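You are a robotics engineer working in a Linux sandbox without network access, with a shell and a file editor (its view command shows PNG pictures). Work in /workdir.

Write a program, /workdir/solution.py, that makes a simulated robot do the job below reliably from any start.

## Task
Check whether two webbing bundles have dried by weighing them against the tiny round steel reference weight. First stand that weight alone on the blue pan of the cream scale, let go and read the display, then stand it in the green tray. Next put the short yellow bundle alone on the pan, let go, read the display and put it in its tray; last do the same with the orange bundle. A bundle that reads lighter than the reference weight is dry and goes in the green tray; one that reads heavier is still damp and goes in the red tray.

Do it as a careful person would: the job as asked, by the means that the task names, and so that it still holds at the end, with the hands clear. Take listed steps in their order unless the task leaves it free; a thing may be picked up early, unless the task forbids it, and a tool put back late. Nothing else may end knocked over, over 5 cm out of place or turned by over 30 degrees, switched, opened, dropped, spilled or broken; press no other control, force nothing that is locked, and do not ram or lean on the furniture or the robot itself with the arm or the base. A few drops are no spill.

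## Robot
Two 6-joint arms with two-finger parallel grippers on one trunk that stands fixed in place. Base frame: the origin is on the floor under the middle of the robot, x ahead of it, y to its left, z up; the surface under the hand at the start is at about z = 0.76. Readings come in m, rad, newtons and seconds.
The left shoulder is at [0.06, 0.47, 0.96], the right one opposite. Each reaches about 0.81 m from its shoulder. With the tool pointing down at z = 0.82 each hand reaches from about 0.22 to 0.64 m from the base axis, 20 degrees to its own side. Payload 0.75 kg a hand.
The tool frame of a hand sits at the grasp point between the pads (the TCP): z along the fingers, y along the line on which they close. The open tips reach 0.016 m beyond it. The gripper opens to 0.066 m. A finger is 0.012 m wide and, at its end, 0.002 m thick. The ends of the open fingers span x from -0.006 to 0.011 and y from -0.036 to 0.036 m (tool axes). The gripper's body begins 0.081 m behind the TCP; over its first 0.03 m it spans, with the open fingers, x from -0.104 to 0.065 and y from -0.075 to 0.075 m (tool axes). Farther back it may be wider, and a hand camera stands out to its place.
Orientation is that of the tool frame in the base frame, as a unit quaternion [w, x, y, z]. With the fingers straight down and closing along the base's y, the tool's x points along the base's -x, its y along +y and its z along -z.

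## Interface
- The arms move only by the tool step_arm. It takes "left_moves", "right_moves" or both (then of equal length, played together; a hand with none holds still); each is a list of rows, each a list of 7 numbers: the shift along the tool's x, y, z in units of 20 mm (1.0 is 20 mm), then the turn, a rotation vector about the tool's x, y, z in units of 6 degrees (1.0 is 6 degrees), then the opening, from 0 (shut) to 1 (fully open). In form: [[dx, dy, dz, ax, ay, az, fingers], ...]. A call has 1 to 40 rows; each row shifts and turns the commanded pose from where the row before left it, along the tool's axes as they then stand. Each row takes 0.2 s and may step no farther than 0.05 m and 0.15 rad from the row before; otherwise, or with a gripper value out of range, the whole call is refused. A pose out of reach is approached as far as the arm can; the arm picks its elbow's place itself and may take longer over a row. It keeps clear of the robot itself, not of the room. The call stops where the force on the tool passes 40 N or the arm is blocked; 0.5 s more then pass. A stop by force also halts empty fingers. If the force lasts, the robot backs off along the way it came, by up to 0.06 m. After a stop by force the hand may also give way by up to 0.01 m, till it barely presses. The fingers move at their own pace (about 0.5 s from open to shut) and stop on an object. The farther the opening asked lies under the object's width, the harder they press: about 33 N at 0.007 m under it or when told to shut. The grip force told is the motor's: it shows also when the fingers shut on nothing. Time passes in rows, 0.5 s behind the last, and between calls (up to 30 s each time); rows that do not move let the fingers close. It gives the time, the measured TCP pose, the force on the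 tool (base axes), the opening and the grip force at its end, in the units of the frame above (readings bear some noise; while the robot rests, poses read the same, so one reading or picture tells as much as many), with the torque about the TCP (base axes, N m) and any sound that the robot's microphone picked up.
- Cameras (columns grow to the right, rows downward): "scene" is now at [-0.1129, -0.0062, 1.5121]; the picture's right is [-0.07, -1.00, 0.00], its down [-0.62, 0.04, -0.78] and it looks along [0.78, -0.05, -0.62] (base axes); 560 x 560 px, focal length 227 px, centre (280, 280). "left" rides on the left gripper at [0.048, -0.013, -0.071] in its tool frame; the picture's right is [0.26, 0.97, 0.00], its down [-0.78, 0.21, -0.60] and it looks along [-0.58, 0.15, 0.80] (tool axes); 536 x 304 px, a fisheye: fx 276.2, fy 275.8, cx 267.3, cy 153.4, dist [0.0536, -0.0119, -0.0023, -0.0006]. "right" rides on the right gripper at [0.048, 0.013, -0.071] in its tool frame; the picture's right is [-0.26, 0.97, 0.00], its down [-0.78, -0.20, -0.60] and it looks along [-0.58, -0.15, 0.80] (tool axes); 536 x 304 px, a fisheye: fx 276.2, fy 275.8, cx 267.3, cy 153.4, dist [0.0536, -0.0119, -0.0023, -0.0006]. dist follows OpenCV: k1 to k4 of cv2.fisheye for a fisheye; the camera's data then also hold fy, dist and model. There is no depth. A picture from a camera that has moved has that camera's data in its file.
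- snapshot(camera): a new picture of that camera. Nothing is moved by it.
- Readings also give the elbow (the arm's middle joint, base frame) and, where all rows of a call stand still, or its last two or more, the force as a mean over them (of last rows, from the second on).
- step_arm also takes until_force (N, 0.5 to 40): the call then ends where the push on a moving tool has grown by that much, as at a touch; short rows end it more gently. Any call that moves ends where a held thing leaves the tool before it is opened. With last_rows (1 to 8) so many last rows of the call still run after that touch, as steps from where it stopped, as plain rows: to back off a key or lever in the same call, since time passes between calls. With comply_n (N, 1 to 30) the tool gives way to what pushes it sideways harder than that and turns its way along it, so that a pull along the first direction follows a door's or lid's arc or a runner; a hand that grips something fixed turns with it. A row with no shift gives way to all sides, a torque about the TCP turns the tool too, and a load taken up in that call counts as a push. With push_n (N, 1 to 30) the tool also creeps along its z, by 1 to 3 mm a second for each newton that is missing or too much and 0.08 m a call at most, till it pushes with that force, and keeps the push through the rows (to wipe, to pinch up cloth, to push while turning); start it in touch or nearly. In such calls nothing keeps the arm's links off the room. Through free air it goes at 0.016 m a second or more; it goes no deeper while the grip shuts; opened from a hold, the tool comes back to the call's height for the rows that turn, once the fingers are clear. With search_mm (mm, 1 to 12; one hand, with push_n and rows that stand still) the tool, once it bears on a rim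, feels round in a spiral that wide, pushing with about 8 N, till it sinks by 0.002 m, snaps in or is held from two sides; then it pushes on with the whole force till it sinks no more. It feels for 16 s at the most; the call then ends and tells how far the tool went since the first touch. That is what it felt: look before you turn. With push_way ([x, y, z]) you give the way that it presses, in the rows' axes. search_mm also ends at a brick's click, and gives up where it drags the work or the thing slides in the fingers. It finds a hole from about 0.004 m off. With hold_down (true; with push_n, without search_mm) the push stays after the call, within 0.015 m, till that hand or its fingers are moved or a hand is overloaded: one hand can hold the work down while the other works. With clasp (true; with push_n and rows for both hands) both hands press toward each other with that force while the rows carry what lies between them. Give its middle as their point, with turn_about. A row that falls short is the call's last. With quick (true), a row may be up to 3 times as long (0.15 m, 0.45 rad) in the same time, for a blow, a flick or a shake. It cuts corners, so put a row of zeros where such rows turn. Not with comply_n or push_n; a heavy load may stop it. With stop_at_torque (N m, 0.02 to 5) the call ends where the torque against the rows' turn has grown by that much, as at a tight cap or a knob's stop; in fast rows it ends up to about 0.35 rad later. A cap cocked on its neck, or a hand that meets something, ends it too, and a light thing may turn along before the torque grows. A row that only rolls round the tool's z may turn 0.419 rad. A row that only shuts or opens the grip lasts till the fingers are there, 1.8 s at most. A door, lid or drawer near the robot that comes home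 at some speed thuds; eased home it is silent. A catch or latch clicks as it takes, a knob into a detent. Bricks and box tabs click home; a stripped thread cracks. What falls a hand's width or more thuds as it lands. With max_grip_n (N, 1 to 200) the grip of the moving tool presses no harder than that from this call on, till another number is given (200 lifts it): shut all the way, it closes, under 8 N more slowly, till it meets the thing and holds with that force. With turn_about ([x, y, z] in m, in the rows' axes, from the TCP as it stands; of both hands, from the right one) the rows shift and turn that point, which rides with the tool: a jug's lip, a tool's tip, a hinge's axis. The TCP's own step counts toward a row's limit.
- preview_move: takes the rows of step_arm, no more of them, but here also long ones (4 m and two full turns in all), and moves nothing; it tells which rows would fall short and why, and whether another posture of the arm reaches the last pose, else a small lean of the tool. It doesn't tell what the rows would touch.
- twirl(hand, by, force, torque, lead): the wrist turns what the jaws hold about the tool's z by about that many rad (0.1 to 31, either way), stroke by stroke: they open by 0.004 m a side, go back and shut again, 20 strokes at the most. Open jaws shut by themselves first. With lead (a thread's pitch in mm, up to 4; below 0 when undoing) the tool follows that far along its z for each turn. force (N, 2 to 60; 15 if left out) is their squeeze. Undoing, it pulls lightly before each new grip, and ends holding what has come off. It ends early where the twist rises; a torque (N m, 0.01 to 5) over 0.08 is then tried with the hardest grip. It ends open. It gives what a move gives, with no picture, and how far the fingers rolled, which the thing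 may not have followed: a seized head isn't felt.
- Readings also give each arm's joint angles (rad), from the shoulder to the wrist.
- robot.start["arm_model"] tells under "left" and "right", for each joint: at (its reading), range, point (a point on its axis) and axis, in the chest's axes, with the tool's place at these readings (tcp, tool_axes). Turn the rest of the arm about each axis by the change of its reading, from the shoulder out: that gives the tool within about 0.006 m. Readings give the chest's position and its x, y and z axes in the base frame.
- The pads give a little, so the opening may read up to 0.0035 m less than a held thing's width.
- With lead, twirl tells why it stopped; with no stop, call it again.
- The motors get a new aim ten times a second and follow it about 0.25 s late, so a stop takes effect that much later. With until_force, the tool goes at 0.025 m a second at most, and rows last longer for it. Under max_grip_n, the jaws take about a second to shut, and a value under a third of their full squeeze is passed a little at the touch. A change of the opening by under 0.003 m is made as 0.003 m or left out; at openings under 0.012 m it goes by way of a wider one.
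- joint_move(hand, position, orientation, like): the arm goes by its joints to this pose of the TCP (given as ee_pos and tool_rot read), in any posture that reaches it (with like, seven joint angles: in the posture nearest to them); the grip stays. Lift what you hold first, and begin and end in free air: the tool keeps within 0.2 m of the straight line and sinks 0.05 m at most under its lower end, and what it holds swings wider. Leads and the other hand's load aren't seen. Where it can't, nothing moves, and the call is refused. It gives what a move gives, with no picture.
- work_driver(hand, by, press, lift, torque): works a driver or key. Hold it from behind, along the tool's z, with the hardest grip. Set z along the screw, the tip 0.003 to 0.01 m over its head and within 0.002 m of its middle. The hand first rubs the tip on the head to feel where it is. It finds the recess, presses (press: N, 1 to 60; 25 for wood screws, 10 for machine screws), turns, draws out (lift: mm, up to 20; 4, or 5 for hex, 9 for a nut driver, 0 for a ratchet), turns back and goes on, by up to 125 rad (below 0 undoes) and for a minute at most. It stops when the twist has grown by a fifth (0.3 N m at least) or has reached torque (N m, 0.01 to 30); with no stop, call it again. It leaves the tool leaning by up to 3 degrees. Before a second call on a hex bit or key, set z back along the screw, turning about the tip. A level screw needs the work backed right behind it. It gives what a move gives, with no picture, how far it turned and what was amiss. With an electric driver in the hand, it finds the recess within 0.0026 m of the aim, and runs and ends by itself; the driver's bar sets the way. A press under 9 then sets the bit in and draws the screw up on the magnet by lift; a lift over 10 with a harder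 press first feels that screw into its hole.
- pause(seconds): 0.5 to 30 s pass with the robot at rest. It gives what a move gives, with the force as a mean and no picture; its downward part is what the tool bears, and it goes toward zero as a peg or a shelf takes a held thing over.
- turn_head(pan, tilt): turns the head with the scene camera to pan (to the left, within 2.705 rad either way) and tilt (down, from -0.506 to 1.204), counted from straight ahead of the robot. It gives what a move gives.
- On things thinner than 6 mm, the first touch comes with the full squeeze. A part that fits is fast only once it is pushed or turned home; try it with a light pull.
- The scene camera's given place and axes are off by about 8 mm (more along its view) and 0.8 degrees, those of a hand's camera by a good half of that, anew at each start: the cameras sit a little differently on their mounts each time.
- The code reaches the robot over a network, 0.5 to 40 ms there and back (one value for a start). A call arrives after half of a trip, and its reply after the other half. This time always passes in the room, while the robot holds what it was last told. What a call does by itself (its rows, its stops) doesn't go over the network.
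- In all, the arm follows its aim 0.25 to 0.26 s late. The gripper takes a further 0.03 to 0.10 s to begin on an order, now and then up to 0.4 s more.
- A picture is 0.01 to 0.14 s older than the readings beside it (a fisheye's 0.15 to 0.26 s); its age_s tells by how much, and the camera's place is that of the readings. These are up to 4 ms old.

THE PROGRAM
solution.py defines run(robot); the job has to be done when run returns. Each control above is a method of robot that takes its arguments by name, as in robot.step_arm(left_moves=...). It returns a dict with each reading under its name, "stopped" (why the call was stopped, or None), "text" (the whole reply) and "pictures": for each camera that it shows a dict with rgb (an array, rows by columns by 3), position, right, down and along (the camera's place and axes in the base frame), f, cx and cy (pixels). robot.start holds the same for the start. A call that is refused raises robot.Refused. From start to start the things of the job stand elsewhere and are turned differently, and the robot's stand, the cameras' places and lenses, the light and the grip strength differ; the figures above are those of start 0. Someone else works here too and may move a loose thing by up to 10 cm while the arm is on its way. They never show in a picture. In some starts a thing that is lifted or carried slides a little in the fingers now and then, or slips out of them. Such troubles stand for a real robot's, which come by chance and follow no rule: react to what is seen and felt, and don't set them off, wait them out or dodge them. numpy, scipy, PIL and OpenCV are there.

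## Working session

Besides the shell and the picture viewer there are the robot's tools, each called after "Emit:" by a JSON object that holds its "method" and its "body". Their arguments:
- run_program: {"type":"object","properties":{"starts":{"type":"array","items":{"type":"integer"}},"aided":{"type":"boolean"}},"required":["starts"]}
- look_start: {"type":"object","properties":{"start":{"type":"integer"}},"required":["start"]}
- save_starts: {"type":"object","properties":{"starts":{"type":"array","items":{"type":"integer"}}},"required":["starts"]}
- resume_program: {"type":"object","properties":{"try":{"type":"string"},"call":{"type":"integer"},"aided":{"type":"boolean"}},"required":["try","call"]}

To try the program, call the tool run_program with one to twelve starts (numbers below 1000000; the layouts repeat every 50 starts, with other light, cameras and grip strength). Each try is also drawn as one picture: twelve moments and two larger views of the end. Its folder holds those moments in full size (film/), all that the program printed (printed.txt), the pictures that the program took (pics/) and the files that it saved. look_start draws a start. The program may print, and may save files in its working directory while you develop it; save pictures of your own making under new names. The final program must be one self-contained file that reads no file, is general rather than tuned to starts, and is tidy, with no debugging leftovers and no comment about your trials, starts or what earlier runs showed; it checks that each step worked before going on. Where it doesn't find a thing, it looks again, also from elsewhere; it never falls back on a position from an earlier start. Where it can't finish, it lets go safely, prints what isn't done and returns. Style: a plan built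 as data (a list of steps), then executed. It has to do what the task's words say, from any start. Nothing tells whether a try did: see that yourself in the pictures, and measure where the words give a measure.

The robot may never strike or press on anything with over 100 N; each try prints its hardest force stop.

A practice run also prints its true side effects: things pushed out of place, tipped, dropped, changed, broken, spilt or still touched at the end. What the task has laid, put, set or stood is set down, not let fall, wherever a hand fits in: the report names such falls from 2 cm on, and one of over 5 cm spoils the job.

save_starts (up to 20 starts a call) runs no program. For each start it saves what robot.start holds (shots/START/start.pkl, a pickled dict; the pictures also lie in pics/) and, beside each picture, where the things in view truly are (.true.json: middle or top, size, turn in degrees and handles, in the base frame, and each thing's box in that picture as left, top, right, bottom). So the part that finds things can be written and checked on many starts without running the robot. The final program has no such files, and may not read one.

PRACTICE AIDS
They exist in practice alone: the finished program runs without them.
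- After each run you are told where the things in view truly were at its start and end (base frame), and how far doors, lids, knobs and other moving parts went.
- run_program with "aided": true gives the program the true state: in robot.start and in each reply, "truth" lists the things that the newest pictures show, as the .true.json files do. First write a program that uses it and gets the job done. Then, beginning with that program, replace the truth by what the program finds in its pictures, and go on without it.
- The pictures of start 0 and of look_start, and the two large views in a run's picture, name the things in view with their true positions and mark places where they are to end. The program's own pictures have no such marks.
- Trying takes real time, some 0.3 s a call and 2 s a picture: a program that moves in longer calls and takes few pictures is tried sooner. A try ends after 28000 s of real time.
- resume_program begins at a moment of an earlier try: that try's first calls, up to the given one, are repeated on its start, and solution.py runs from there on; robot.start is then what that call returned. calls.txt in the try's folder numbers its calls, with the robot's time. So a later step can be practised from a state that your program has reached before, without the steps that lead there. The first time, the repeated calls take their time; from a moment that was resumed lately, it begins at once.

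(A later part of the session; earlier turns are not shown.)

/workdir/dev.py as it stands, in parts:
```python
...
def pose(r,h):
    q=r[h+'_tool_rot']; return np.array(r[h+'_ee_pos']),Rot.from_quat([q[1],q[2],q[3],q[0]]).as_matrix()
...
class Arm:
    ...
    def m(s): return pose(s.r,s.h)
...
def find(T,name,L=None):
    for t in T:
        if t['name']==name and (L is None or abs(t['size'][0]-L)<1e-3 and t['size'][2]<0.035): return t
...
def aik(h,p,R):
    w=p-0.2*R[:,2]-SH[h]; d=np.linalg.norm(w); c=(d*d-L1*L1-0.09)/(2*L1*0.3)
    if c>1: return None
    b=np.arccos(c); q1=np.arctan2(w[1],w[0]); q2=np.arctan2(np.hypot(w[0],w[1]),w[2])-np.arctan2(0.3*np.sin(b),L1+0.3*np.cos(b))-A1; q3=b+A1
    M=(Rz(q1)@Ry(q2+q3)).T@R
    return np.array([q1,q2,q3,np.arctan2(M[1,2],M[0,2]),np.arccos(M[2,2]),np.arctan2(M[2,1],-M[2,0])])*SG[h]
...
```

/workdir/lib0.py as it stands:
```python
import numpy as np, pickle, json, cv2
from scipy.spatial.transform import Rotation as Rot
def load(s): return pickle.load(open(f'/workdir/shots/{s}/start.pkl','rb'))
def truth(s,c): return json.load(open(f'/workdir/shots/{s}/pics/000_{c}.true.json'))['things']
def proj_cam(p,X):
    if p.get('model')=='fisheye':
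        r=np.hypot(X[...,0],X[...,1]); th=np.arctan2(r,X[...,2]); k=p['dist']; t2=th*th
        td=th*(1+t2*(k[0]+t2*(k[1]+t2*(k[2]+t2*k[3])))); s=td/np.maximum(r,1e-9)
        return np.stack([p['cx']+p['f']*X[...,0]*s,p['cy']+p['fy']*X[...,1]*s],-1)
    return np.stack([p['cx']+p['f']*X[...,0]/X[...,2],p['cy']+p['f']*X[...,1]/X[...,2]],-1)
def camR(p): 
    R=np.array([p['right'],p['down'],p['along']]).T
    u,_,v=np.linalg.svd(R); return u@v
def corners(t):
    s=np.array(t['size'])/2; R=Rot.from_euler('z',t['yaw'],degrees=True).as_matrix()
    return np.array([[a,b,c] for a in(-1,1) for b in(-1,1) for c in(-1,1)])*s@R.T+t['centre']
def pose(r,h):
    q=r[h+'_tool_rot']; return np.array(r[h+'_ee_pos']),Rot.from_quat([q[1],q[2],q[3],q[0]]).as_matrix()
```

```bash
cd /workdir; for s in 2 3; do echo == $s; grep -n -E "anchor |SKIP|stopped|down|shut|relax" runs/007_start$s/printed.txt | cut -c1-190; done; python3 - <<'E'
import pickle,cv2,numpy as np
D2=pickle.load(open('/workdir/runs/007_start2/log.pkl','rb'));D3=pickle.load(open('/workdir/runs/007_start3/log.pkl','rb'))
def pics(D,t,cam=None): return [e['pic']['rgb'] for e in D['log'] if e['kind']=='snap' and e['tag']==t and (e['cam']=='scene')==(cam=='scene')]
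a=pics(D2,'disp'); b=pics(D3,'disp'); h=pics(D2,'hand')
ims=[b[1],b[2],a[3],a[6],h[0],h[1],pics(D2,'y3')[0],pics(D2,'y6')[0],pics(D2,'y8')[0],pics(D2,'y9')[0],pics(D2,'y10')[0],pics(D3,'y3')[0]]
cv2.imwrite('/workdir/v/m.png',np.vstack([np.hstack(ims[i:i+3]) for i in range(0,12,3)])[...,::-1])
E
```

```text
== 2
1:anchor [ 0.0019 -0.002  -0.0036] 2.0 head pan, tilt: [-0.073, 0.773]
2:anchor [ 0.0029  0.0011 -0.0037] 3.4 head pan, tilt: [-0.073, 0.773]
36:SKIP [ 0.44900353 -0.06712942  1.09113689]
140:r shut t 150.2 at [ 0.339 -0.494  0.78 ] err [ 0.6  0.2 -0.1] [ 0.2 -0.1  0.1] F [2.0, -1.1, 4.0] 0.0 26.2 
144:r down t 158.2 at [ 0.511 -0.047  0.882] err [0.6 0.1 9.9] [ 0.2 -0.4 -0.2] F [4.5, 4.4, 17.4] 0.0 25.6 
145:r relax t 158.9 at [ 0.51  -0.047  0.882] err [-0.4  0.   0.3] [ 0.3 -0.3 -0.1] F [-13.8, -11.9, 2.4] 0.0 25.9 
151:r shut t 164.7 at [ 0.502 -0.036  0.882] err [ 1.9 -4.  -2.1] [-0.3  0.  -0.3] F [-1.7, -1.9, 6.1] 0.0 23.6 
156:r down t 171.4 at [ 0.454 -0.228  0.784] err [ 3.6  1.6 11.8] [ 0.7 -1.2  0.1] F [-6.3, -2.9, 19.2] 0.0 22.9 
157:r relax t 172.2 at [ 0.453 -0.229  0.784] err [-0.8 -0.4  0.2] [ 0.2 -0.3  0.4] F [-4.0, -4.9, 5.4] 0.0 23.5 
169:r shut t 186.3 at [ 0.47  -0.524  0.778] err [-4.6  0.5 -3.1] [0.1 0.6 0.1] F [-8.9, 3.0, 4.2] 0.036 32.3 
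174:r down t 195.4 at [ 0.524 -0.034  0.886] err [ 2.   1.1 15.9] [ 0.7 -0.9  0.1] F [9.2, 8.2, 19.6] 0.036 32.4 
175:r relax t 196.2 at [ 0.523 -0.034  0.887] err [-0.6 -0.5  1. ] [ 0.2 -0.4  0.1] F [-14.7, -13.5, 2.5] 0.036 31.4 
181:r shut t 202.0 at [ 0.528 -0.037  0.883] err [ 3.6 -5.9 -0.1] [-0.6 -0.2 -0.4] F [-7.3, -9.6, 5.9] 0.0364 31.9 
186:SKIP [ 0.425  -0.31    0.7699]
187:r relax t 208.3 at [ 0.425 -0.311  0.812] err [-0.8 -0.2 -1.3] [-0.3  0.2  0.2] F [2.1, 2.3, 2.8] 0.036 31.7 
== 3
1:anchor [ 0.0035 -0.0021 -0.0044] 1.7 head pan, tilt: [-0.04, 0.913]
2:anchor [ 0.0045  0.0007 -0.0031] 3.2 head pan, tilt: [-0.04, 0.913]
36:SKIP [ 0.44900353 -0.06812942  1.09113689]
140:r shut t 149.1 at [ 0.356 -0.462  0.779] err [ 0.5 -0.4  0.5] [ 0.3 -0.2  0.2] F [3.0, -0.4, 4.0] 0.0227 21.8 
144:r down t 156.8 at [ 0.511 -0.049  0.88 ] err [ 1.4 -1.3  8.4] [ 0.3 -0.5  0.1] F [6.4, 5.2, 13.0] 0.0227 21.7 
145:r relax t 157.6 at [ 0.511 -0.049  0.88 ] err [-0.1 -0.1  0. ] [ 0.3 -0.4  0.3] F [-8.4, -7.0, 3.2] 0.0227 22.2 
151:r shut t 163.1 at [ 0.505 -0.04   0.88 ] err [ 1.9 -6.7 -0.9] [-0.5  0.2 -0.1] F [-15.4, -17.4, 1.2] 0.0234 22.3 
156:r down t 169.7 at [ 0.452 -0.229  0.782] err [ 2.   1.2 11. ] [ 0.5 -0.8  0.3] F [-3.3, 0.4, 16.3] 0.0231 21.5 
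157:r relax t 170.4 at [ 0.451 -0.229  0.782] err [-1.3 -0.3  0. ] [ 0.1 -0.   0.7] F [-2.8, -2.3, 4.6] 0.0231 21.6 
166:r  t 180.6 at [ 0.457 -0.45   0.834] err [11.9 -0.4 53.6] [ 2.6 -8.1 -3.4] F [1.3, 0.7, -1.1] 0.0658 0.1 stopped in row 1 (right hand): the force on the tool passed its limit at 51 N (th
167:r corr t 181.9 at [ 0.471 -0.45   0.834] err [25.8 -0.7 54.3] [ 2.2 -7.1 -3.1] F [-2.1, 2.3, -1.0] 0.0602 1.4 stopped in row 2 (right hand): the force on the tool passed its limit at 46 
169:r shut t 184.2 at [ 0.46  -0.45   0.807] err [14.5  0.2 26.6] [-1.8 -0.9  1.4] F [1.2, 0.2, 7.2] 0.0 16.9 
174:r down t 192.7 at [ 0.531 -0.034  0.916] err [ 8.9  2.2 17.3] [-0.8  0.1  0.3] F [4.3, 6.3, 6.6] 0.0 17.3 
175:r relax t 193.4 at [ 0.538 -0.032  0.927] err [ 6.7  1.3 11.3] [-1.2  0.4  0.4] F [-24.2, -21.0, -4.6] 0.0 17.3 
181:r shut t 199.0 at [ 0.537 -0.034  0.917] err [  7.2  -0.1 -13.6] [-2.7  2.1  0.4] F [21.5, 18.8, 0.3] 0.0 17.6 
186:r down t 206.4 at [ 0.437 -0.308  0.821] err [12.   2.2 22.9] [-0.4 -0.2  0. ] F [3.2, 3.9, 6.5] 0.0 17.4 
187:r relax t 207.1 at [ 0.44  -0.308  0.825] err [ 2.8 -0.6  4.2] [-1.4  1.9  0.5] F [-2.7, -2.5, -9.8] 0.0 17.4 
```

View /workdir/v/m.png

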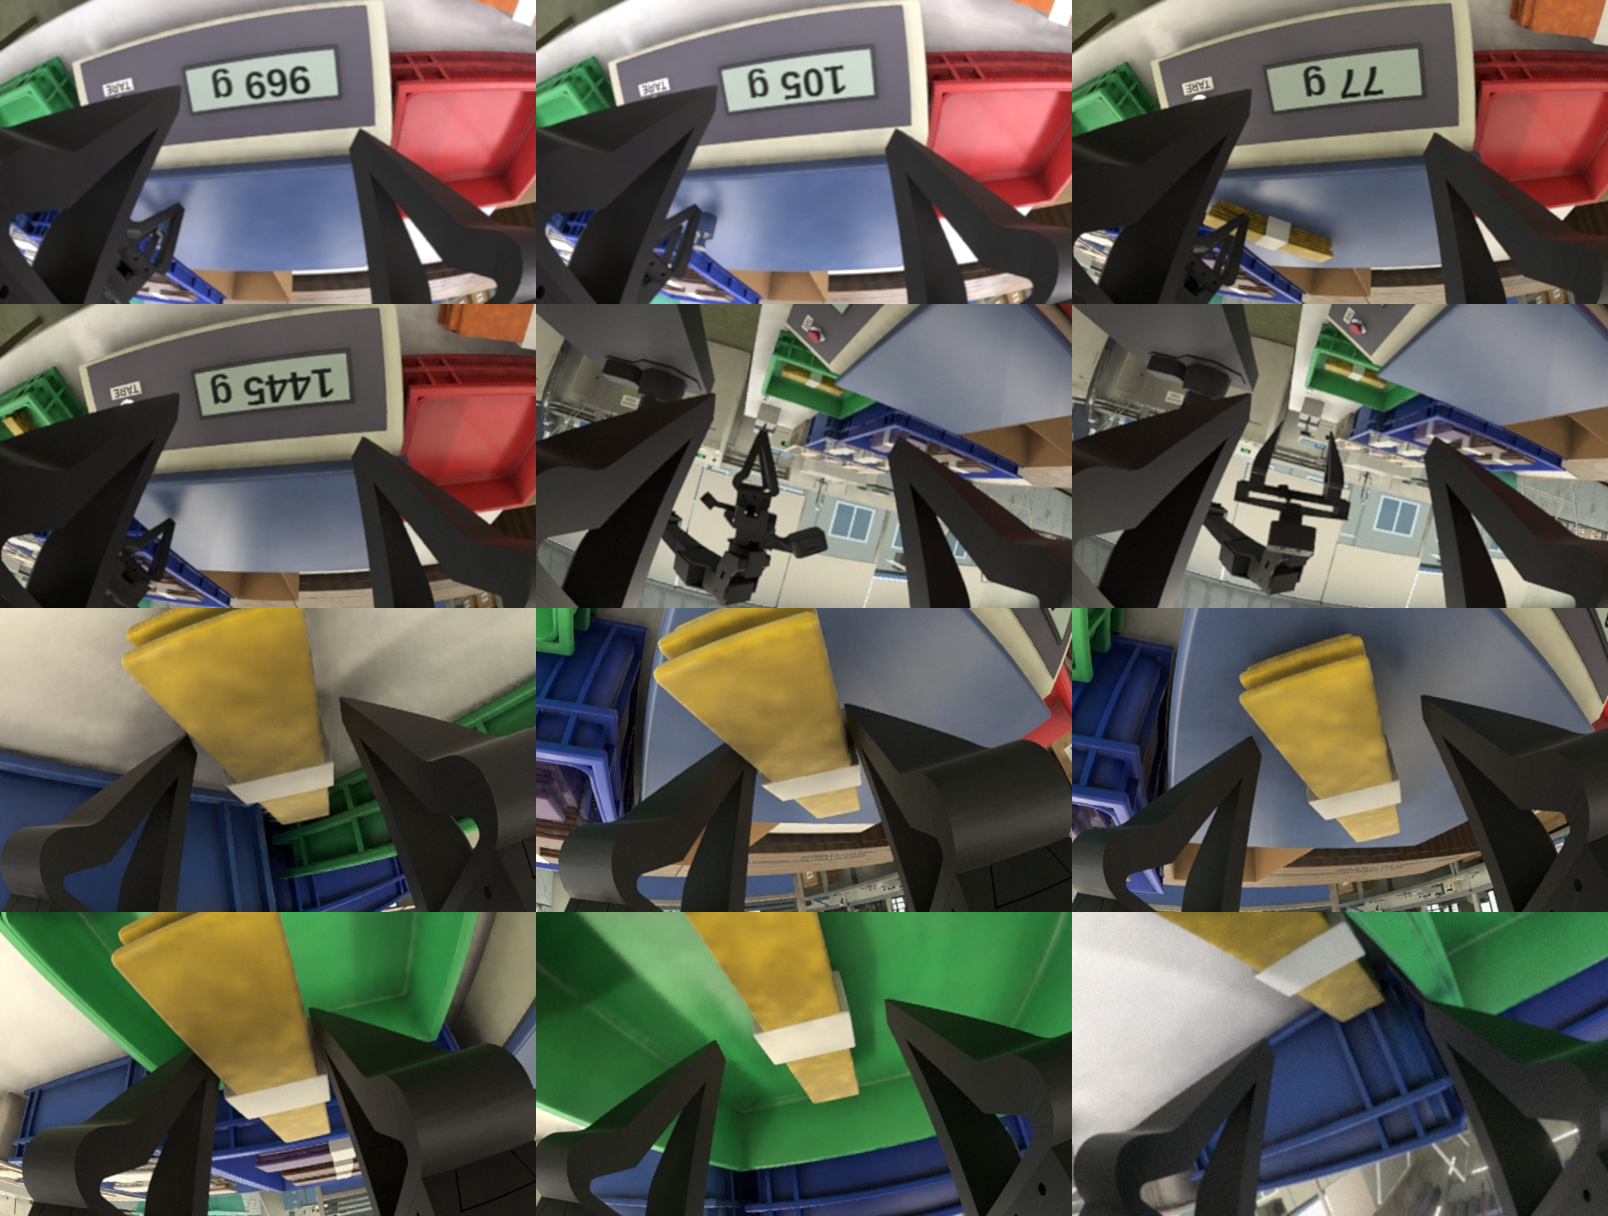

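```bash
cd /workdir; python3 - <<'E'
import sys; sys.path.insert(0,'/workdir')
from dev import *
import cv2
for s in [2,3]:
    D=pickle.load(open(f'/workdir/runs/007_start{s}/log.pkl','rb')); last={}
    for e in D['log']:
        if e['kind']=='snap':
            for n in ['green pass tray','check weight','red reject tray']:
                t=find(e['truth'],n)
                if t:
                    v=t.get('top',t.get('centre'))
                    if n not in last or np.abs(np.array(v)-last[n]).max()>0.0015: print(s,e['tag'],e['r']['time'],n,v,t['yaw'],'hand',e['r'][e['h']+'_ee_pos'])
                    last[n]=np.array(v)
D=pickle.load(open(f'/workdir/runs/007_start2/log.pkl','rb'))
H=[e for e in D['log'] if e['kind']=='snap' and e['tag']=='hand']
import lib0
out=[]
for e in H:
    if e['cam']=='scene': continue
    p=e['pic']; P,R=pose(e['r'],'right'); Rc=lib0.camR(p)
    # orthographic-like resample on the tool plane facing the camera
    ax=0 if abs(R[:,0]@(P-p['position']))<abs(R[:,1]@(P-p['position'])) else 1
    a,z=np.meshgrid(np.arange(-0.15,0.15,0.0005),np.arange(-0.25,0.05,0.0005))
    X=P+a[...,None]*R[:,ax]+z[...,None]*R[:,2]
    uv=lib0.proj_cam(p,(X-p['position'])@Rc).astype(np.float32)
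    im=cv2.remap(np.clip(255*(p['rgb']/255.)**0.5,0,255).astype(np.uint8),uv[...,0],uv[...,1],cv2.INTER_CUBIC)
    for k in range(0,600,40): im[k,::4]=(255,0,0); im[::4,(k+20)%600]=(255,0,0)
    im[500,:]=(255,255,0); im[:,300]=(255,255,0)
    out.append(im)
cv2.imwrite('v/m.png',np.hstack(out)[...,::-1])
E
```

```text
2 scene 3.4 green pass tray [0.45, -0.28, 0.764] 90.0 hand [0.2729, -0.4489, 1.0763]
2 scene 3.4 check weight [0.34, -0.494, 0.78] -92.0 hand [0.2729, -0.4489, 1.0763]
2 scene 3.4 red reject tray [0.52, 0.33, 0.764] 90.0 hand [0.2729, -0.4489, 1.0763]
2 w1 144.1 check weight [0.347, -0.531, 0.78] -93.0 hand [0.3095, -0.5239, 0.8515]
2 w2 146.6 check weight [0.354, -0.574, 0.78] -93.0 hand [0.3421, -0.4946, 0.8244]
2 w10 173.3 green pass tray [0.457, -0.302, 0.764] 90.0 hand [0.4519, -0.2271, 0.7843]
2 w11 174.3 green pass tray [0.455, -0.302, 0.764] 90.0 hand [0.4449, -0.2323, 0.813]
3 scene 3.2 green pass tray [0.45, -0.28, 0.764] 90.0 hand [0.2745, -0.4493, 1.0769]
3 scene 3.2 check weight [0.357, -0.461, 0.78] -13.0 hand [0.2745, -0.4493, 1.0769]
3 scene 3.2 red reject tray [0.52, 0.33, 0.764] 90.0 hand [0.2745, -0.4493, 1.0769]
3 w4 149.8 check weight [0.36, -0.466, 0.78] -11.0 hand [0.3562, -0.4618, 0.7793]
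3 w5 151.6 check weight [0.357, -0.459, 0.92] -10.0 hand [0.3495, -0.4606, 0.916]
3 w7 158.5 check weight [0.517, -0.043, 0.884] -9.0 hand [0.5015, -0.0392, 0.8811]
3 w9 166.6 check weight [0.451, -0.227, 0.899] -40.0 hand [0.4463, -0.2297, 0.8974]
3 w10 171.6 green pass tray [0.452, -0.293, 0.764] 90.0 hand [0.4501, -0.2277, 0.7835]
3 w10 171.6 check weight [0.455, -0.24, 0.784] -40.0 hand [0.4501, -0.2277, 0.7835]
3 w11 172.5 green pass tray [0.451, -0.295, 0.764] 90.0 hand [0.4426, -0.235, 0.8127]
3 y2 179.9 green pass tray [0.457, -0.292, 0.764] 91.0 hand [0.4561, -0.4518, 0.8329]
3 y2 179.9 check weight [0.459, -0.238, 0.784] -39.0 hand [0.4561, -0.4518, 0.8329]
3 y3 183.0 green pass tray [0.47, -0.296, 0.764] 92.0 hand [0.4767, -0.4508, 0.8346]
3 y3 183.0 check weight [0.471, -0.242, 0.784] -38.0 hand [0.4767, -0.4508, 0.8346]
3 y4 184.9 green pass tray [0.47, -0.294, 0.764] 91.0 hand [0.4597, -0.4495, 0.8063]
3 y4 184.9 check weight [0.471, -0.24, 0.784] -38.0 hand [0.4597, -0.4495, 0.8063]
```

View /workdir/v/m.png

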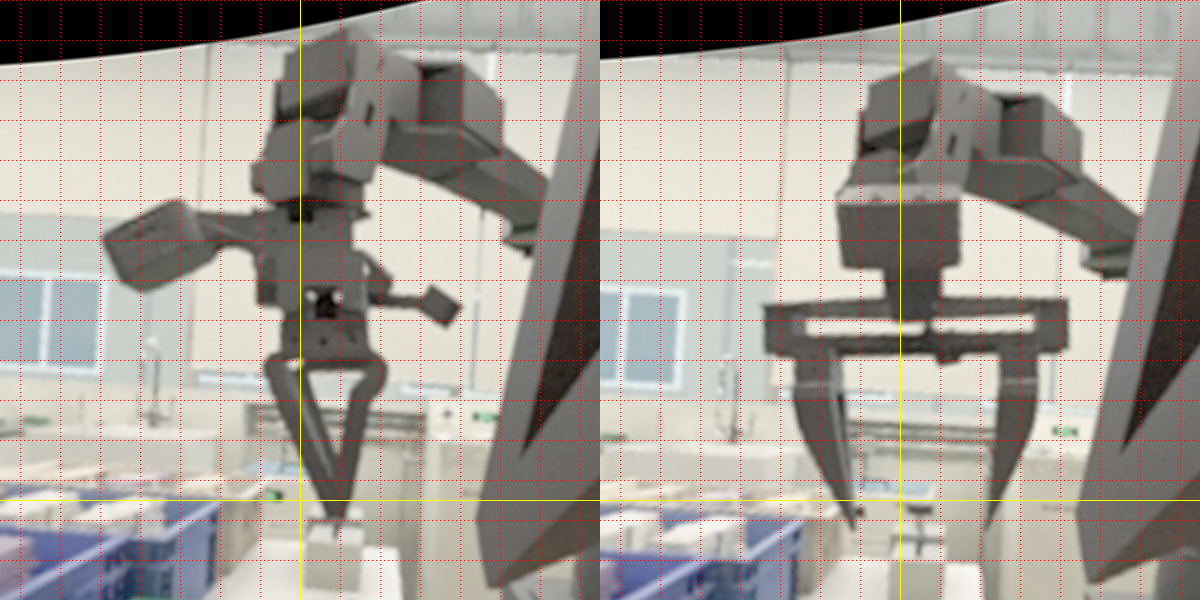

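```bash
cd /workdir; cat > vis0.py <<'E'
from lib0 import *
from scipy.optimize import least_squares
def rv(w): return Rot.from_rotvec(w).as_matrix()
def rays(p,uv):
    x=(uv[:,0]-p['cx'])/p['f']; y=(uv[:,1]-p['cy'])/p.get('fy',p['f'])
    if p.get('model')=='fisheye':
        td=np.hypot(x,y); th=td.copy(); k=p['dist']
        for _ in range(6):
            t2=th*th; th=td/(1+t2*(k[0]+t2*(k[1]+t2*(k[2]+t2*k[3]))))
        s=np.sin(th)/np.maximum(td,1e-9); return np.c_[x*s,y*s,np.cos(th)]
    d=np.c_[x,y,np.ones(len(x))]; return d/np.linalg.norm(d,axis=1)[:,None]
COL={'green':(128,26,60),'red':(1,11,80),'orange':(22,10,80),'yellow':(49,13,80),'pan':(222,16,35)}
def mask(rgb,c):
    hsv=cv2.cvtColor(cv2.GaussianBlur(rgb,(0,0),0.7),cv2.COLOR_RGB2HSV_FULL).astype(float); h0,w,s=COL[c]
    m=(np.abs((hsv[...,0]*360/256-h0+180)%360-180)<w)&(hsv[...,1]>s)&(hsv[...,2]>45)
    return cv2.morphologyEx(m.astype(np.uint8),cv2.MORPH_OPEN,np.ones((3,3)))
SIG=np.array([[a,b,c] for a in(-1,1) for b in(-1,1) for c in(-1,1)])
EDG=[(k,i,si,j,sj) for k,i,j in [(0,1,2),(1,2,0),(2,0,1)] for si in(-1,1) for sj in(-1,1)]
def sil(c,half):
    N=[]
    for k,i,si,j,sj in EDG:
        if (si*c[i]>half[i])!=(sj*c[j]>half[j]):
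            a=np.zeros(3); a[i]=si*half[i]; a[j]=sj*half[j]; n=np.cross(np.eye(3)[k],a-c); n/=np.linalg.norm(n)
            N.append(n if n@c>0 else -n)
    return np.array(N)
def contour(p,m,seed):
    n,lab,st,_=cv2.connectedComponentsWithStats(m)
    keep=[i for i in range(1,n) if st[i,4]>30 and (seed[lab==i].mean()>0.6)]
    m=np.isin(lab,keep).astype(np.uint8)
    cs,_=cv2.findContours(m,cv2.RETR_EXTERNAL,cv2.CHAIN_APPROX_NONE)
    uv=np.vstack([c[:,0] for c in cs]); H,W=m.shape
    v=p['rgb'].max(2); dark=cv2.morphologyEx(((v<62)).astype(np.uint8),cv2.MORPH_OPEN,np.ones((5,5))); dark=cv2.dilate(dark,np.ones((9,9)))
    ok=(uv[:,0]>1)&(uv[:,0]<W-2)&(uv[:,1]>1)&(uv[:,1]<H-2)&(dark[uv[:,1],uv[:,0]]==0)
    return uv[ok][::2].astype(float)
if __name__=='__main__':
  np.set_printoptions(suppress=True,precision=1,linewidth=200)
  import sys; sys.path.insert(0,'/workdir'); from dev import find
  ims=[]; out=[]
  for s in [2,3]:
    D=pickle.load(open(f'/workdir/runs/007_start{s}/log.pkl','rb')); T=D['start']['truth']
    for e in D['log']:
        if e['kind']!='snap' or e['tag'] not in('tray','pan'): continue
        p=e['pic']; h=e['h']; P,Rt=pose(e['r'],h); Rc=camR(p)
        if e['tag']=='tray':
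            c='green' if h=='right' else 'red'; ctr=np.array(find(T,'green pass tray' if h=='right' else 'red reject tray')['top']); ctr[2]=0.79; half=np.array([0.112,0.122,0.03])
        else: c='pan'; ctr=np.array(find(T,'counting scale pan')['top'])-[0,0,0.004]; half=np.array([0.11,0.13,0.004])
        yy,xx=np.mgrid[:304,:536]; dd=rays(p,np.c_[xx.ravel(),yy.ravel()].astype(float))@Rc.T
        seed=((dd@sil(p['position']-ctr,half).T).max(1)<0.06).reshape(304,536)
        m=mask(p['rgb'],c)&((dd@sil(p['position']-ctr,half).T).max(1)<0.12).reshape(304,536)
        uv=contour(p,m,seed); d=rays(p,uv)@Rc.T
        def res(x):
            R=rv(x[3:]); cc=P+R@(p['position']-P)+x[:3]
            return np.r_[((d@R.T)@sil(cc-ctr,half).T).max(1)*276+0.5,x[:3]/0.02,x[3:]/0.2]
        x=np.zeros(6)
        for sc in (8,3,1): r=least_squares(res,x,loss='cauchy',f_scale=sc,x_scale=0.01); x=r.x
        w=np.abs(r.fun[:-6])<2
        print(s,h[0],e['tag'],np.array(e['r'][h+'_joint angles'])[[0,1,3,4,5,6]],'t',x[:3]*1000,'w',np.degrees(x[3:]),'wtool',np.degrees(Rt.T@x[3:]),f'{w.mean():.2f} {np.sqrt(np.mean(r.fun[:-6][w]**2)):.2f}')
        im=p['rgb'].copy()
        for (u,v),k in zip(uv.astype(int),w): cv2.circle(im,(u,v),1,(255,255,0) if k else (255,0,255),-1)
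        ims.append(im)
  ims=ims[::7][:12]
  cv2.imwrite('/workdir/v/m.png',np.vstack([np.hstack(ims[i:i+3]) for i in range(0,12,3)])[...,::-1])
E
python3 vis0.py
```

```text
2 r tray [ 0.6  0.   1.7 -0.   1.5  0.6] t [-1.1  0.1 -8.5] w [-0.2  3.1 -1. ] wtool [0.2 3.2 1. ] 1.00 0.33
2 r tray [ 0.9 -0.2  2.2 -0.3  1.1  1. ] t [  5.3  -4.3 -10.8] w [ 0.7  3.8 -2.5] wtool [0.1 3.9 2.6] 0.95 0.45
2 r tray [ 0.4  0.   1.8 -0.   1.3 -0.3] t [-0.6 37.6 -1.3] w [-5.7  2.1 -3.2] wtool [2.5 5.6 3.2] 0.92 0.39
2 r tray [ 0.3  0.1  1.6 -0.   1.4 -1.3] t [-0.2  6.4 -7.2] w [ 2.3  2.7 -2.1] wtool [-2.7 -2.3  2. ] 0.98 0.31
2 r tray [-0.1  0.2  1.9  0.5  1.2 -1.8] t [ 1.   9.2 -1.9] w [ 2.5  0.4 -1. ] wtool [ 0.1 -2.5  1. ] 0.98 0.39
2 r tray [0.6 0.2 1.5 0.  1.4 1.3] t [ -0.1  -6.2 -11.8] w [1.6 2.4 1.3] wtool [ 0.3  2.9 -1.3] 1.00 0.35
2 r tray [ 0.6 -0.1  2.4 -0.2  0.5  0.4] t [ 4.5 -1.  -2.1] w [ 1.5  3.4 -4.8] wtool [-0.5  2.8  5.4] 0.90 0.40
2 r tray [ 0.5  0.2  1.8 -0.   1.2  0.1] t [ 0.   2.2 -7.6] w [ 1.7 -0.  -1.8] wtool [-1.6 -0.6  1.8] 1.00 0.34
2 r tray [0.5 0.2 1.8 0.  1.1 0.1] t [ 0.   0.2 -4.3] w [ 1.6  3.2 -1.7] wtool [-2.7  2.4  1.6] 0.96 0.29
2 r tray [0.5 0.2 1.8 0.  1.2 0.1] t [ 0.4  0.9 -4.5] w [ 1.8  2.6 -1.5] wtool [-2.7  1.8  1.4] 0.99 0.33
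2 r tray [0.4 0.2 1.7 0.  1.2 0. ] t [ 0.   3.4 -7.8] w [ 2.   2.9 -1.3] wtool [-2.9  2.   1.2] 1.00 0.36
2 r tray [0.4 0.3 1.7 0.  1.2 0. ] t [0.1 1.3 0.6] w [ 1.5  2.9 -2. ] wtool [-2.5  2.   2. ] 0.94 0.40
2 r pan [ 0.8  0.3  1.5 -0.   0.9  0. ] t [ 32.6  10.5 -26. ] w [ 1.3  4.7 -1.4] wtool [-3.1  2.4  3.2] 0.57 0.35
2 r pan [ 0.5  0.6  1.   0.3  1.3 -0.9] t [ 10.7  31.8 -27.4] w [ 4.1  1.9 -1.1] wtool [-1.9 -3.7  2. ] 0.42 0.39
2 r pan [ 1.   0.5  1.1 -0.3  1.2  0.7] t [43.1 13.2 20.4] w [ 1.4 12.8  1.2] wtool [-5.7 11.5  1.2] 0.76 0.50
2 r pan [ 0.8  0.5  1.3 -0.   0.8  0. ] t [  9.8  12.4 -25.3] w [ 4.5  1.  -4.2] wtool [-1.3 -2.4  5.6] 0.40 0.87
2 r pan [ 0.8  0.7  1.1  0.   0.8 -0. ] t [ 12.3   1.2 -27.4] w [ 9.2 -2.4 -1.8] wtool [-3.3 -8.2  3.9] 0.29 0.86
2 r pan [ 0.8  0.7  1.1  0.   0.8 -0. ] t [ 22.5  -5.  -52.1] w [16.  -9.  -7.8] wtool [ -0.6 -17.6   9.3] 0.22 1.07
2 r pan [ 0.8  0.8  1.1  0.   0.9 -0. ] t [-41.4  28.   64.8] w [ 1.  15.  -4.1] wtool [-8.8  9.8  8.3] 0.28 0.85
2 r pan [ 0.8  0.7  1.1  0.   0.9 -0. ] t [-32.3  20.3  61.2] w [ 2.  16.2 -1.6] wtool [-11.   10.    6.8] 0.28 0.95
2 r pan [ 0.7  0.7  1.2  0.1  0.8 -0.1] t [ 23.1  24.  -39.6] w [ 20.5 -13.3   0.5] wtool [ -5.  -23.9   0.7] 0.27 0.67
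2 l tray [ 0.4  0.2  1.5 -0.   1.5  0.4] t [  0.2   4.2 -15.2] w [0.3 0.2 4. ] wtool [-0.2  0.3 -4. ] 1.00 0.31
2 l tray [ 0.6 -0.2  2.1 -0.2  1.   0.7] t [ 17.7   3.6 -11.7] w [-1.3  2.1  4.1] wtool [-0.1  2.1 -4.3] 0.98 0.38
2 l tray [ 0.2  0.2  1.6 -0.   1.4 -0.5] t [  2.7  -4.8 -16.9] w [-1.  -0.4  5.5] wtool [ 0.4 -1.  -5.5] 1.00 0.40
2 l tray [ 0.2  0.3  1.4 -0.   1.5 -1.4] t [  1.8  -3.5 -18.5] w [-1.5  0.5  4.6] wtool [ 0.5 -1.6 -4.6] 1.00 0.38
2 l tray [-0.2  0.4  1.5  0.4  1.3 -1.9] t [  3.6 -11.9  -9.1] w [0.6 1.8 2. ] wtool [ 0.8  0.6 -2.6] 0.93 0.48
2 l tray [0.4 0.4 1.3 0.  1.5 1.1] t [  7.5   6.4 -17.2] w [0.2 0.7 2.1] wtool [-0.5  0.4 -2.1] 1.00 0.44
2 l tray [ 0.3  0.1  2.2  0.   0.5 -0.1] t [ 9.5 -5.7 -6.5] w [-1.5  1.   5.4] wtool [-0.5  0.5 -5.7] 0.95 0.46
2 l tray [ 0.3  0.3  1.6  0.   1.2 -0. ] t [ -1.2   0.4 -12.5] w [-1.1 -1.9  3.9] wtool [ 0.5 -2.2 -3.9] 1.00 0.31
2 l tray [ 0.3  0.4  1.5  0.   1.3 -0. ] t [ 2.9  0.6 -9.1] w [-0.2 -0.3  3.4] wtool [ 0.3 -0.3 -3.4] 1.00 0.35
2 l tray [ 0.3  0.4  1.5 -0.   1.3 -0. ] t [ 3.4  1.6 -8. ] w [-0.   0.2  3.9] wtool [ 0.3  0.2 -3.9] 1.00 0.29
2 l tray [ 0.3  0.4  1.6 -0.1  1.3 -0. ] t [ 1.9 -4.5 -9. ] w [-0.4 -0.5  3.7] wtool [ 0.4 -0.4 -3.7] 1.00 0.29
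2 l tray [ 0.3  0.3  1.6 -0.   1.3 -0. ] t [  4.3  -1.2 -13. ] w [-0.2 -0.   3.8] wtool [ 0.3  0.1 -3.8] 1.00 0.34
2 l pan [ 0.7  0.4  0.9  0.   1.6 -0.1] t [ 35.4  -7.5 -44.1] w [-1.3  2.9  4.8] wtool [ 2.1  1.2 -5.2] 0.70 0.40
2 l pan [ 0.6  0.1  1.7  0.1  0.8 -0.2] t [ 14.7 -27.8  16.2] w [0.9 0.3 3.4] wtool [-2.   0.8 -2.8] 0.48 0.38
2 l pan [ 0.4  0.4  1.2  0.4  1.3 -1.1] t [ 89.1 -43.4  22. ] w [10.1 17.6 -2.9] wtool [15.3 13.2 -3.9] 0.26 0.83
2 l pan [ 0.9  0.3  1.5 -0.2  1.1  0.6] t [ 42.8  -9.8 -25.9] w [-0.9  2.2  2.7] wtool [ 0.4  1.8 -3.1] 0.70 0.49
2 l pan [ 0.6  0.3  1.6  0.1  0.7 -0.2] t [ 17.6 -13.5 -32.8] w [-6.7 -2.1  4. ] wtool [ 0.9 -6.2 -5.1] 0.30 0.80
2 l pan [ 0.6  0.5  1.5  0.1  0.7 -0.2] t [ 16.7 -54.1  63.2] w [11.6 18.7  2.5] wtool [ 3.2 21.5 -4.6] 0.17 1.08
2 l pan [ 0.7  0.6  1.4 -0.   0.7 -0.1] t [ 15.2 -77.2  38.4] w [14.8 11.6  8.5] wtool [-5.8 19.1 -5.4] 0.20 1.08
2 l pan [ 0.6  0.5  1.4  0.1  0.7 -0.2] t [  41.2 -106.   109.1] w [24.8 35.5  6.3] wtool [ 3.7 42.7 -8.9] 0.23 0.73
2 l pan [ 0.6  0.5  1.4  0.1  0.7 -0.3] t [ 29.8 -12.5  26. ] w [-3.9  7.9 -3.7] wtool [ 9.1  2.7 -1.1] 0.22 0.85
2 l pan [ 0.6  0.5  1.5  0.1  0.6 -0.2] t [  2.4  -4.1 -36.7] w [-28.5  21.5  -5.6] wtool [ 33.6  -4.4 -12.5] 0.22 0.78
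3 r tray [0.6 0.  1.7 0.  1.5 0.6] t [ -1.6  -5.6 -11.8] w [ 2.5 -0.4 -4. ] wtool [-2.5 -0.4  4. ] 1.00 0.34
3 r tray [ 0.9 -0.2  2.1 -0.3  1.1  1. ] t [ 4.6  2.1 -9.8] w [ 2.8  1.3 -4.5] wtool [-1.2  1.5  5.1] 0.96 0.42
3 r tray [ 0.4  0.   1.8 -0.   1.4 -0.4] t [  5.4   6.1 -12.6] w [ 2.4 -0.3 -5.2] wtool [-1.5 -1.9  5.2] 1.00 0.32
3 r tray [ 0.3  0.1  1.6  0.   1.4 -1.3] t [ 6.7 14.6 -5.6] w [-0.2 -0.3 -4. ] wtool [0.2 0.2 4. ] 1.00 0.38
3 r tray [-0.1  0.2  1.9  0.5  1.2 -1.8] t [ 5.2  7.2 -3.5] w [ 0.1 -0.3 -4.1] wtool [ 2.  -0.1  3.6] 1.00 0.33
3 r tray [0.6 0.2 1.5 0.  1.4 1.3] t [ 4.1 -4.7 -9.2] w [ 3.   1.4 -3. ] wtool [-1.4  3.1  3. ] 1.00 0.31
3 r tray [ 0.6 -0.1  2.4 -0.2  0.5  0.4] t [ 2.7  3.2 -1.6] w [ 3.3  0.4 -5.9] wtool [-0.6 -0.7  6.7] 0.92 0.44
3 r tray [ 0.5  0.2  1.8 -0.   1.2  0.1] t [ 0.   2.2 -9.1] w [ 1.7 -1.4 -4.3] wtool [-1.2 -1.9  4.3] 1.00 0.53
3 r tray [0.5 0.2 1.8 0.  1.1 0.1] t [-4.9  1.9 -7. ] w [ 1.3  0.4 -5. ] wtool [-1.6 -0.2  4.9] 1.00 0.48
3 r tray [0.5 0.2 1.8 0.  1.2 0.1] t [ 0.   2.  -7.7] w [ 1.4  0.3 -4.1] wtool [-1.6 -0.3  4.1] 1.00 0.51
3 r tray [0.4 0.2 1.7 0.  1.2 0. ] t [ 0.   3.7 -9.9] w [ 1.9  0.7 -3.5] wtool [-2.2 -0.1  3.4] 1.00 0.43
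3 r tray [0.4 0.3 1.7 0.  1.2 0. ] t [ 0.   2.2 -5.3] w [ 1.3  0.7 -3.6] wtool [-1.6  0.1  3.5] 1.00 0.48
3 r pan [ 0.8  0.3  1.5 -0.   0.9  0. ] t [ 34.7  17.6 -25.2] w [ 3.8  2.3 -3.7] wtool [-2.1 -1.1  5.3] 0.92 0.44
3 r pan [ 0.5  0.6  1.   0.3  1.3 -0.9] t [ 13.6  50.1 -27.6] w [ 2.9  0.2 -4.9] wtool [ 1.4 -2.9  4.8] 0.74 0.62
3 r pan [ 1.   0.5  1.1 -0.3  1.2  0.7] t [ 40.    3.8 -25. ] w [ 4.7  2.3 -1. ] wtool [-4.4  0.5  3. ] 0.93 0.45
3 r pan [ 0.8  0.5  1.3 -0.   0.8 -0. ] t [ 22.8  14.8 -14.8] w [ 4.7  1.6 -3.7] wtool [-2.1 -2.2  5.5] 0.60 0.61
3 r pan [ 0.8  0.7  1.1  0.   0.8 -0. ] t [13.1 11.  -5. ] w [ 3.8  1.2 -5.2] wtool [-0.6 -1.8  6.2] 0.84 0.50
3 r pan [ 0.8  0.7  1.2 -0.   0.8 -0. ] t [-2.5 11.4 -1.9] w [  2.9   0.6 -10. ] wtool [ 2.6 -1.5  9.9] 0.39 0.83
3 r pan [ 0.8  0.7  1.1  0.   0.9 -0. ] t [ 25.2  -7.8 -43.7] w [  9.  -11.5  -8.7] wtool [  5.3 -14.5   7.2] 0.37 0.77
3 r pan [ 0.8  0.7  1.1 -0.   0.9 -0. ] t [ -7.7  11.2 119.2] w [ 6.2 29.4  3. ] wtool [-24.3  16.4   7.4] 0.40 0.84
3 r pan [ 0.7  0.7  1.2  0.1  0.8 -0.1] t [ 26.7  20.  -34.1] w [ 17.7 -22.5  -1.6] wtool [  3.5 -28.4  -1.5] 0.36 0.75
3 l tray [0.4 0.2 1.5 0.  1.5 0.4] t [ -6.7  10.4 -10.2] w [0.7 1.5 4.2] wtool [-0.6  1.6 -4.2] 0.81 0.33
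3 l tray [ 0.6 -0.2  2.1 -0.2  1.   0.7] t [19.6  6.3 -8.9] w [0.3 4.2 5.5] wtool [-1.9  4.3 -5.1] 0.80 0.41
3 l tray [ 0.2  0.2  1.6  0.   1.4 -0.5] t [  2.5  -4.9 -13.2] w [0.1 1.3 6. ] wtool [ 0.9  0.9 -6. ] 0.85 0.35
3 l tray [ 0.2  0.3  1.4 -0.   1.5 -1.4] t [  2.2  -4.  -13.7] w [-0.3  2.4  4. ] wtool [ 2.4 -0.3 -3.9] 0.82 0.36
3 l tray [-0.2  0.4  1.5  0.4  1.3 -1.9] t [  3.2 -18.1  -1.5] w [1.6 3.6 1.8] wtool [ 2.5  1.6 -3.1] 0.95 0.43
3 l tray [0.4 0.4 1.3 0.  1.5 1.1] t [  3.5  12.  -15.6] w [0.  1.2 2. ] wtool [-0.8  0.9 -2. ] 0.88 0.54
3 l tray [ 0.3  0.1  2.2  0.   0.5 -0.1] t [11.1 -5.4 -4.1] w [-0.9  4.   6.6] wtool [-0.5  3.4 -7. ] 0.94 0.35
3 l tray [ 0.3  0.3  1.6 -0.   1.2 -0. ] t [ -0.4   2.3 -10.9] w [-0.8 -0.7  4.4] wtool [ 0.6 -0.9 -4.4] 1.00 0.28
3 l tray [ 0.3  0.4  1.5  0.   1.3 -0. ] t [ 1.8  2.7 -6.2] w [0.6 1.5 3.8] wtool [ 0.   1.6 -3.8] 0.75 0.33
3 l tray [ 0.3  0.4  1.5 -0.   1.3 -0. ] t [ 6.   3.6 -3.8] w [0.4 2.4 4.4] wtool [ 0.6  2.5 -4.4] 0.88 0.29
3 l tray [ 0.3  0.4  1.6 -0.1  1.2 -0. ] t [-1.9 -3.7 -3.7] w [-0.4  0.5  3.8] wtool [ 0.7  0.5 -3.7] 0.71 0.42
3 l tray [ 0.3  0.3  1.6 -0.   1.3 -0. ] t [ 7.2 -0.6 -9.4] w [0.8 2.1 4.5] wtool [ 0.2  2.4 -4.4] 0.80 0.31
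3 l pan [ 0.7  0.4  0.9  0.   1.7 -0.1] t [ 19.4 -14.8 -82.2] w [ 0.2 -4.9  4. ] wtool [-4.2 -3.4 -3.4] 0.90 0.45
3 l pan [ 0.6  0.1  1.8  0.1  0.8 -0.2] t [ 46.4 -31.4 -63.7] w [ 1.5 -4.4  4.3] wtool [-5.7 -2.1 -1.9] 0.85 0.73
3 l pan [ 0.4  0.4  1.2  0.4  1.3 -1.1] t [ 12.7 -51.  -28.8] w [6.5 2.8 4.1] wtool [-0.3  6.8 -4.4] 0.60 0.56
3 l pan [ 0.9  0.3  1.5 -0.2  1.1  0.6] t [ 49.   -1.7 -28.1] w [-0.1  3.9  2. ] wtool [ 0.5  3.6 -2.4] 0.98 0.41
3 l pan [ 0.6  0.3  1.6  0.1  0.7 -0.2] t [ 25.  -34.9 -12.8] w [8.5 2.9 5.7] wtool [-6.2  8.  -3. ] 0.56 0.82
3 l pan [ 0.6  0.5  1.5  0.1  0.7 -0.2] t [ 23.6 -40.2  17.9] w [11.9 10.2  6. ] wtool [-4.  15.7 -4.7] 0.55 0.73
3 l pan [ 0.7  0.6  1.4  0.   0.7 -0.1] t [ 18.7  15.3 -59.6] w [ -1.7 -15.1  -4.5] wtool [ -6.3 -12.3   7.7] 0.61 0.64
3 l pan [ 0.6  0.5  1.4  0.1  0.7 -0.2] t [ 15.1  -6.6 -55.1] w [ -0.1 -13.6  -6.2] wtool [-5.6 -9.7  9.9] 0.43 0.78
3 l pan [ 0.6  0.5  1.4  0.1  0.7 -0.2] t [ 22.8 -41.4  10.6] w [11.5 11.1  5.5] wtool [-2.9 16.  -4.6] 0.46 0.99
3 l pan [ 0.7  0.5  1.5  0.1  0.6 -0.2] t [ 26.4 -42.8  29.4] w [12.3 15.3  3.5] wtool [-0.1 19.6 -3.9] 0.30 1.13
```

View /workdir/v/m.png

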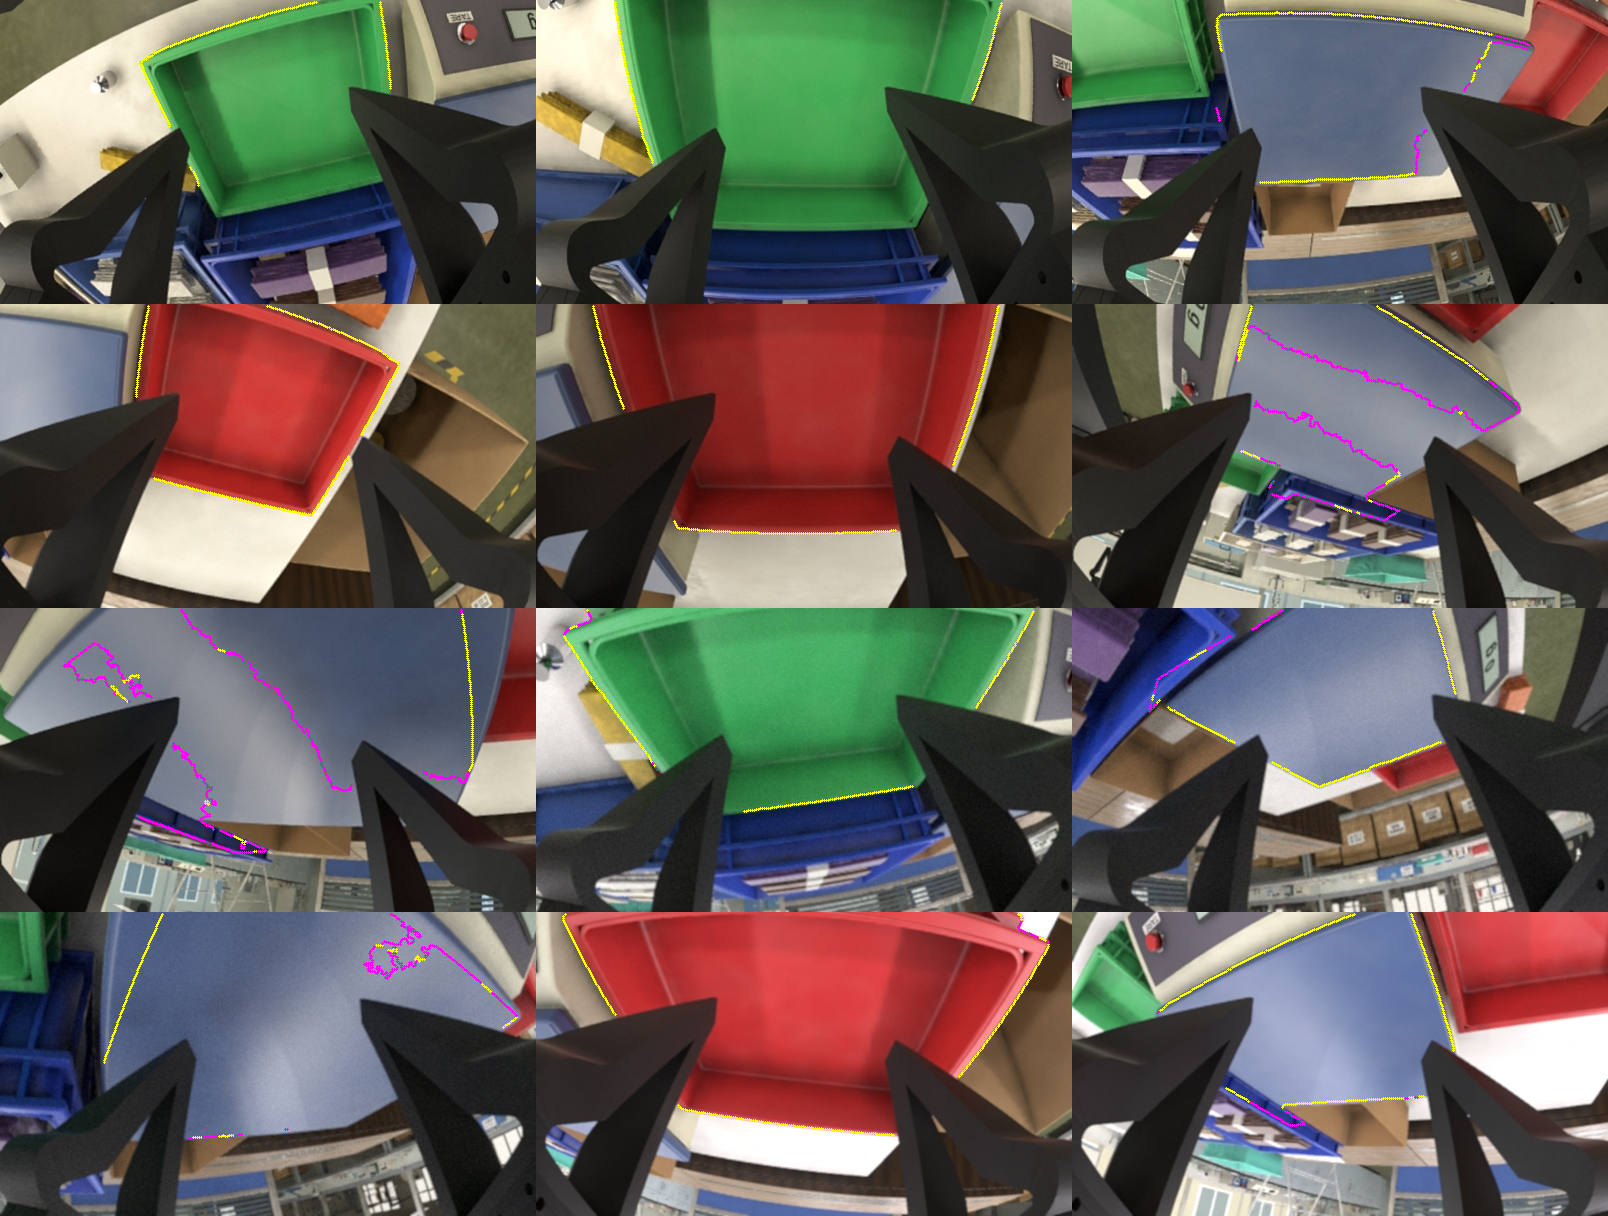

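```bash
cd /workdir; cat > fr.py <<'E'
import sys; sys.path.insert(0,'/workdir')
from dev import *
import cv2
np.set_printoptions(suppress=True,precision=1,linewidth=200)
W=300; img=np.full((4*200,6*W,3),255,np.uint8); row=0
for s in [2,3]:
    D=pickle.load(open(f'/workdir/runs/007_start{s}/log.pkl','rb'))
    for h in ['right','left']:
        prev=None
        for e in D['log']:
            if e['kind']!='move' or e['h']!=h or e['r']['time']>140: continue
            q=aik(h,*pose(e['r'],h)); qc=aik(h,e['p'],e['R']); lag=(qc-q)*1000
            if prev is not None:
                free=(qc-prev)*1000
                for j in range(6):
                    x=int(j*W+W/2+np.clip(free[j],-70,70)*2); y=int(row*200+100-lag[j]*3)
                    cv2.circle(img,(x,y),2,(255,0,0) if e['tag']=='rnd' and q[2]>1.45 else (0,150,0) if e['tag']=='rnd' else (0,0,255),-1)
            prev=q
        for j in range(6):
            cv2.line(img,(j*W+W//2,row*200),(j*W+W//2,row*200+199),(0,0,0)); cv2.line(img,(j*W+5,row*200+100),(j*W+W-5,row*200+100),(0,0,0))
            for k in (-20,-10,10,20): img[row*200+100-3*k,j*W:j*W+W:6]=128
            cv2.putText(img,f'{s}{h[0]} j{j+1}',(j*W+5,row*200+15),0,0.5,(0,0,0))
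        row+=1
cv2.imwrite('v/m.png',img)
E
python3 fr.py
```

```text
(no output)
```

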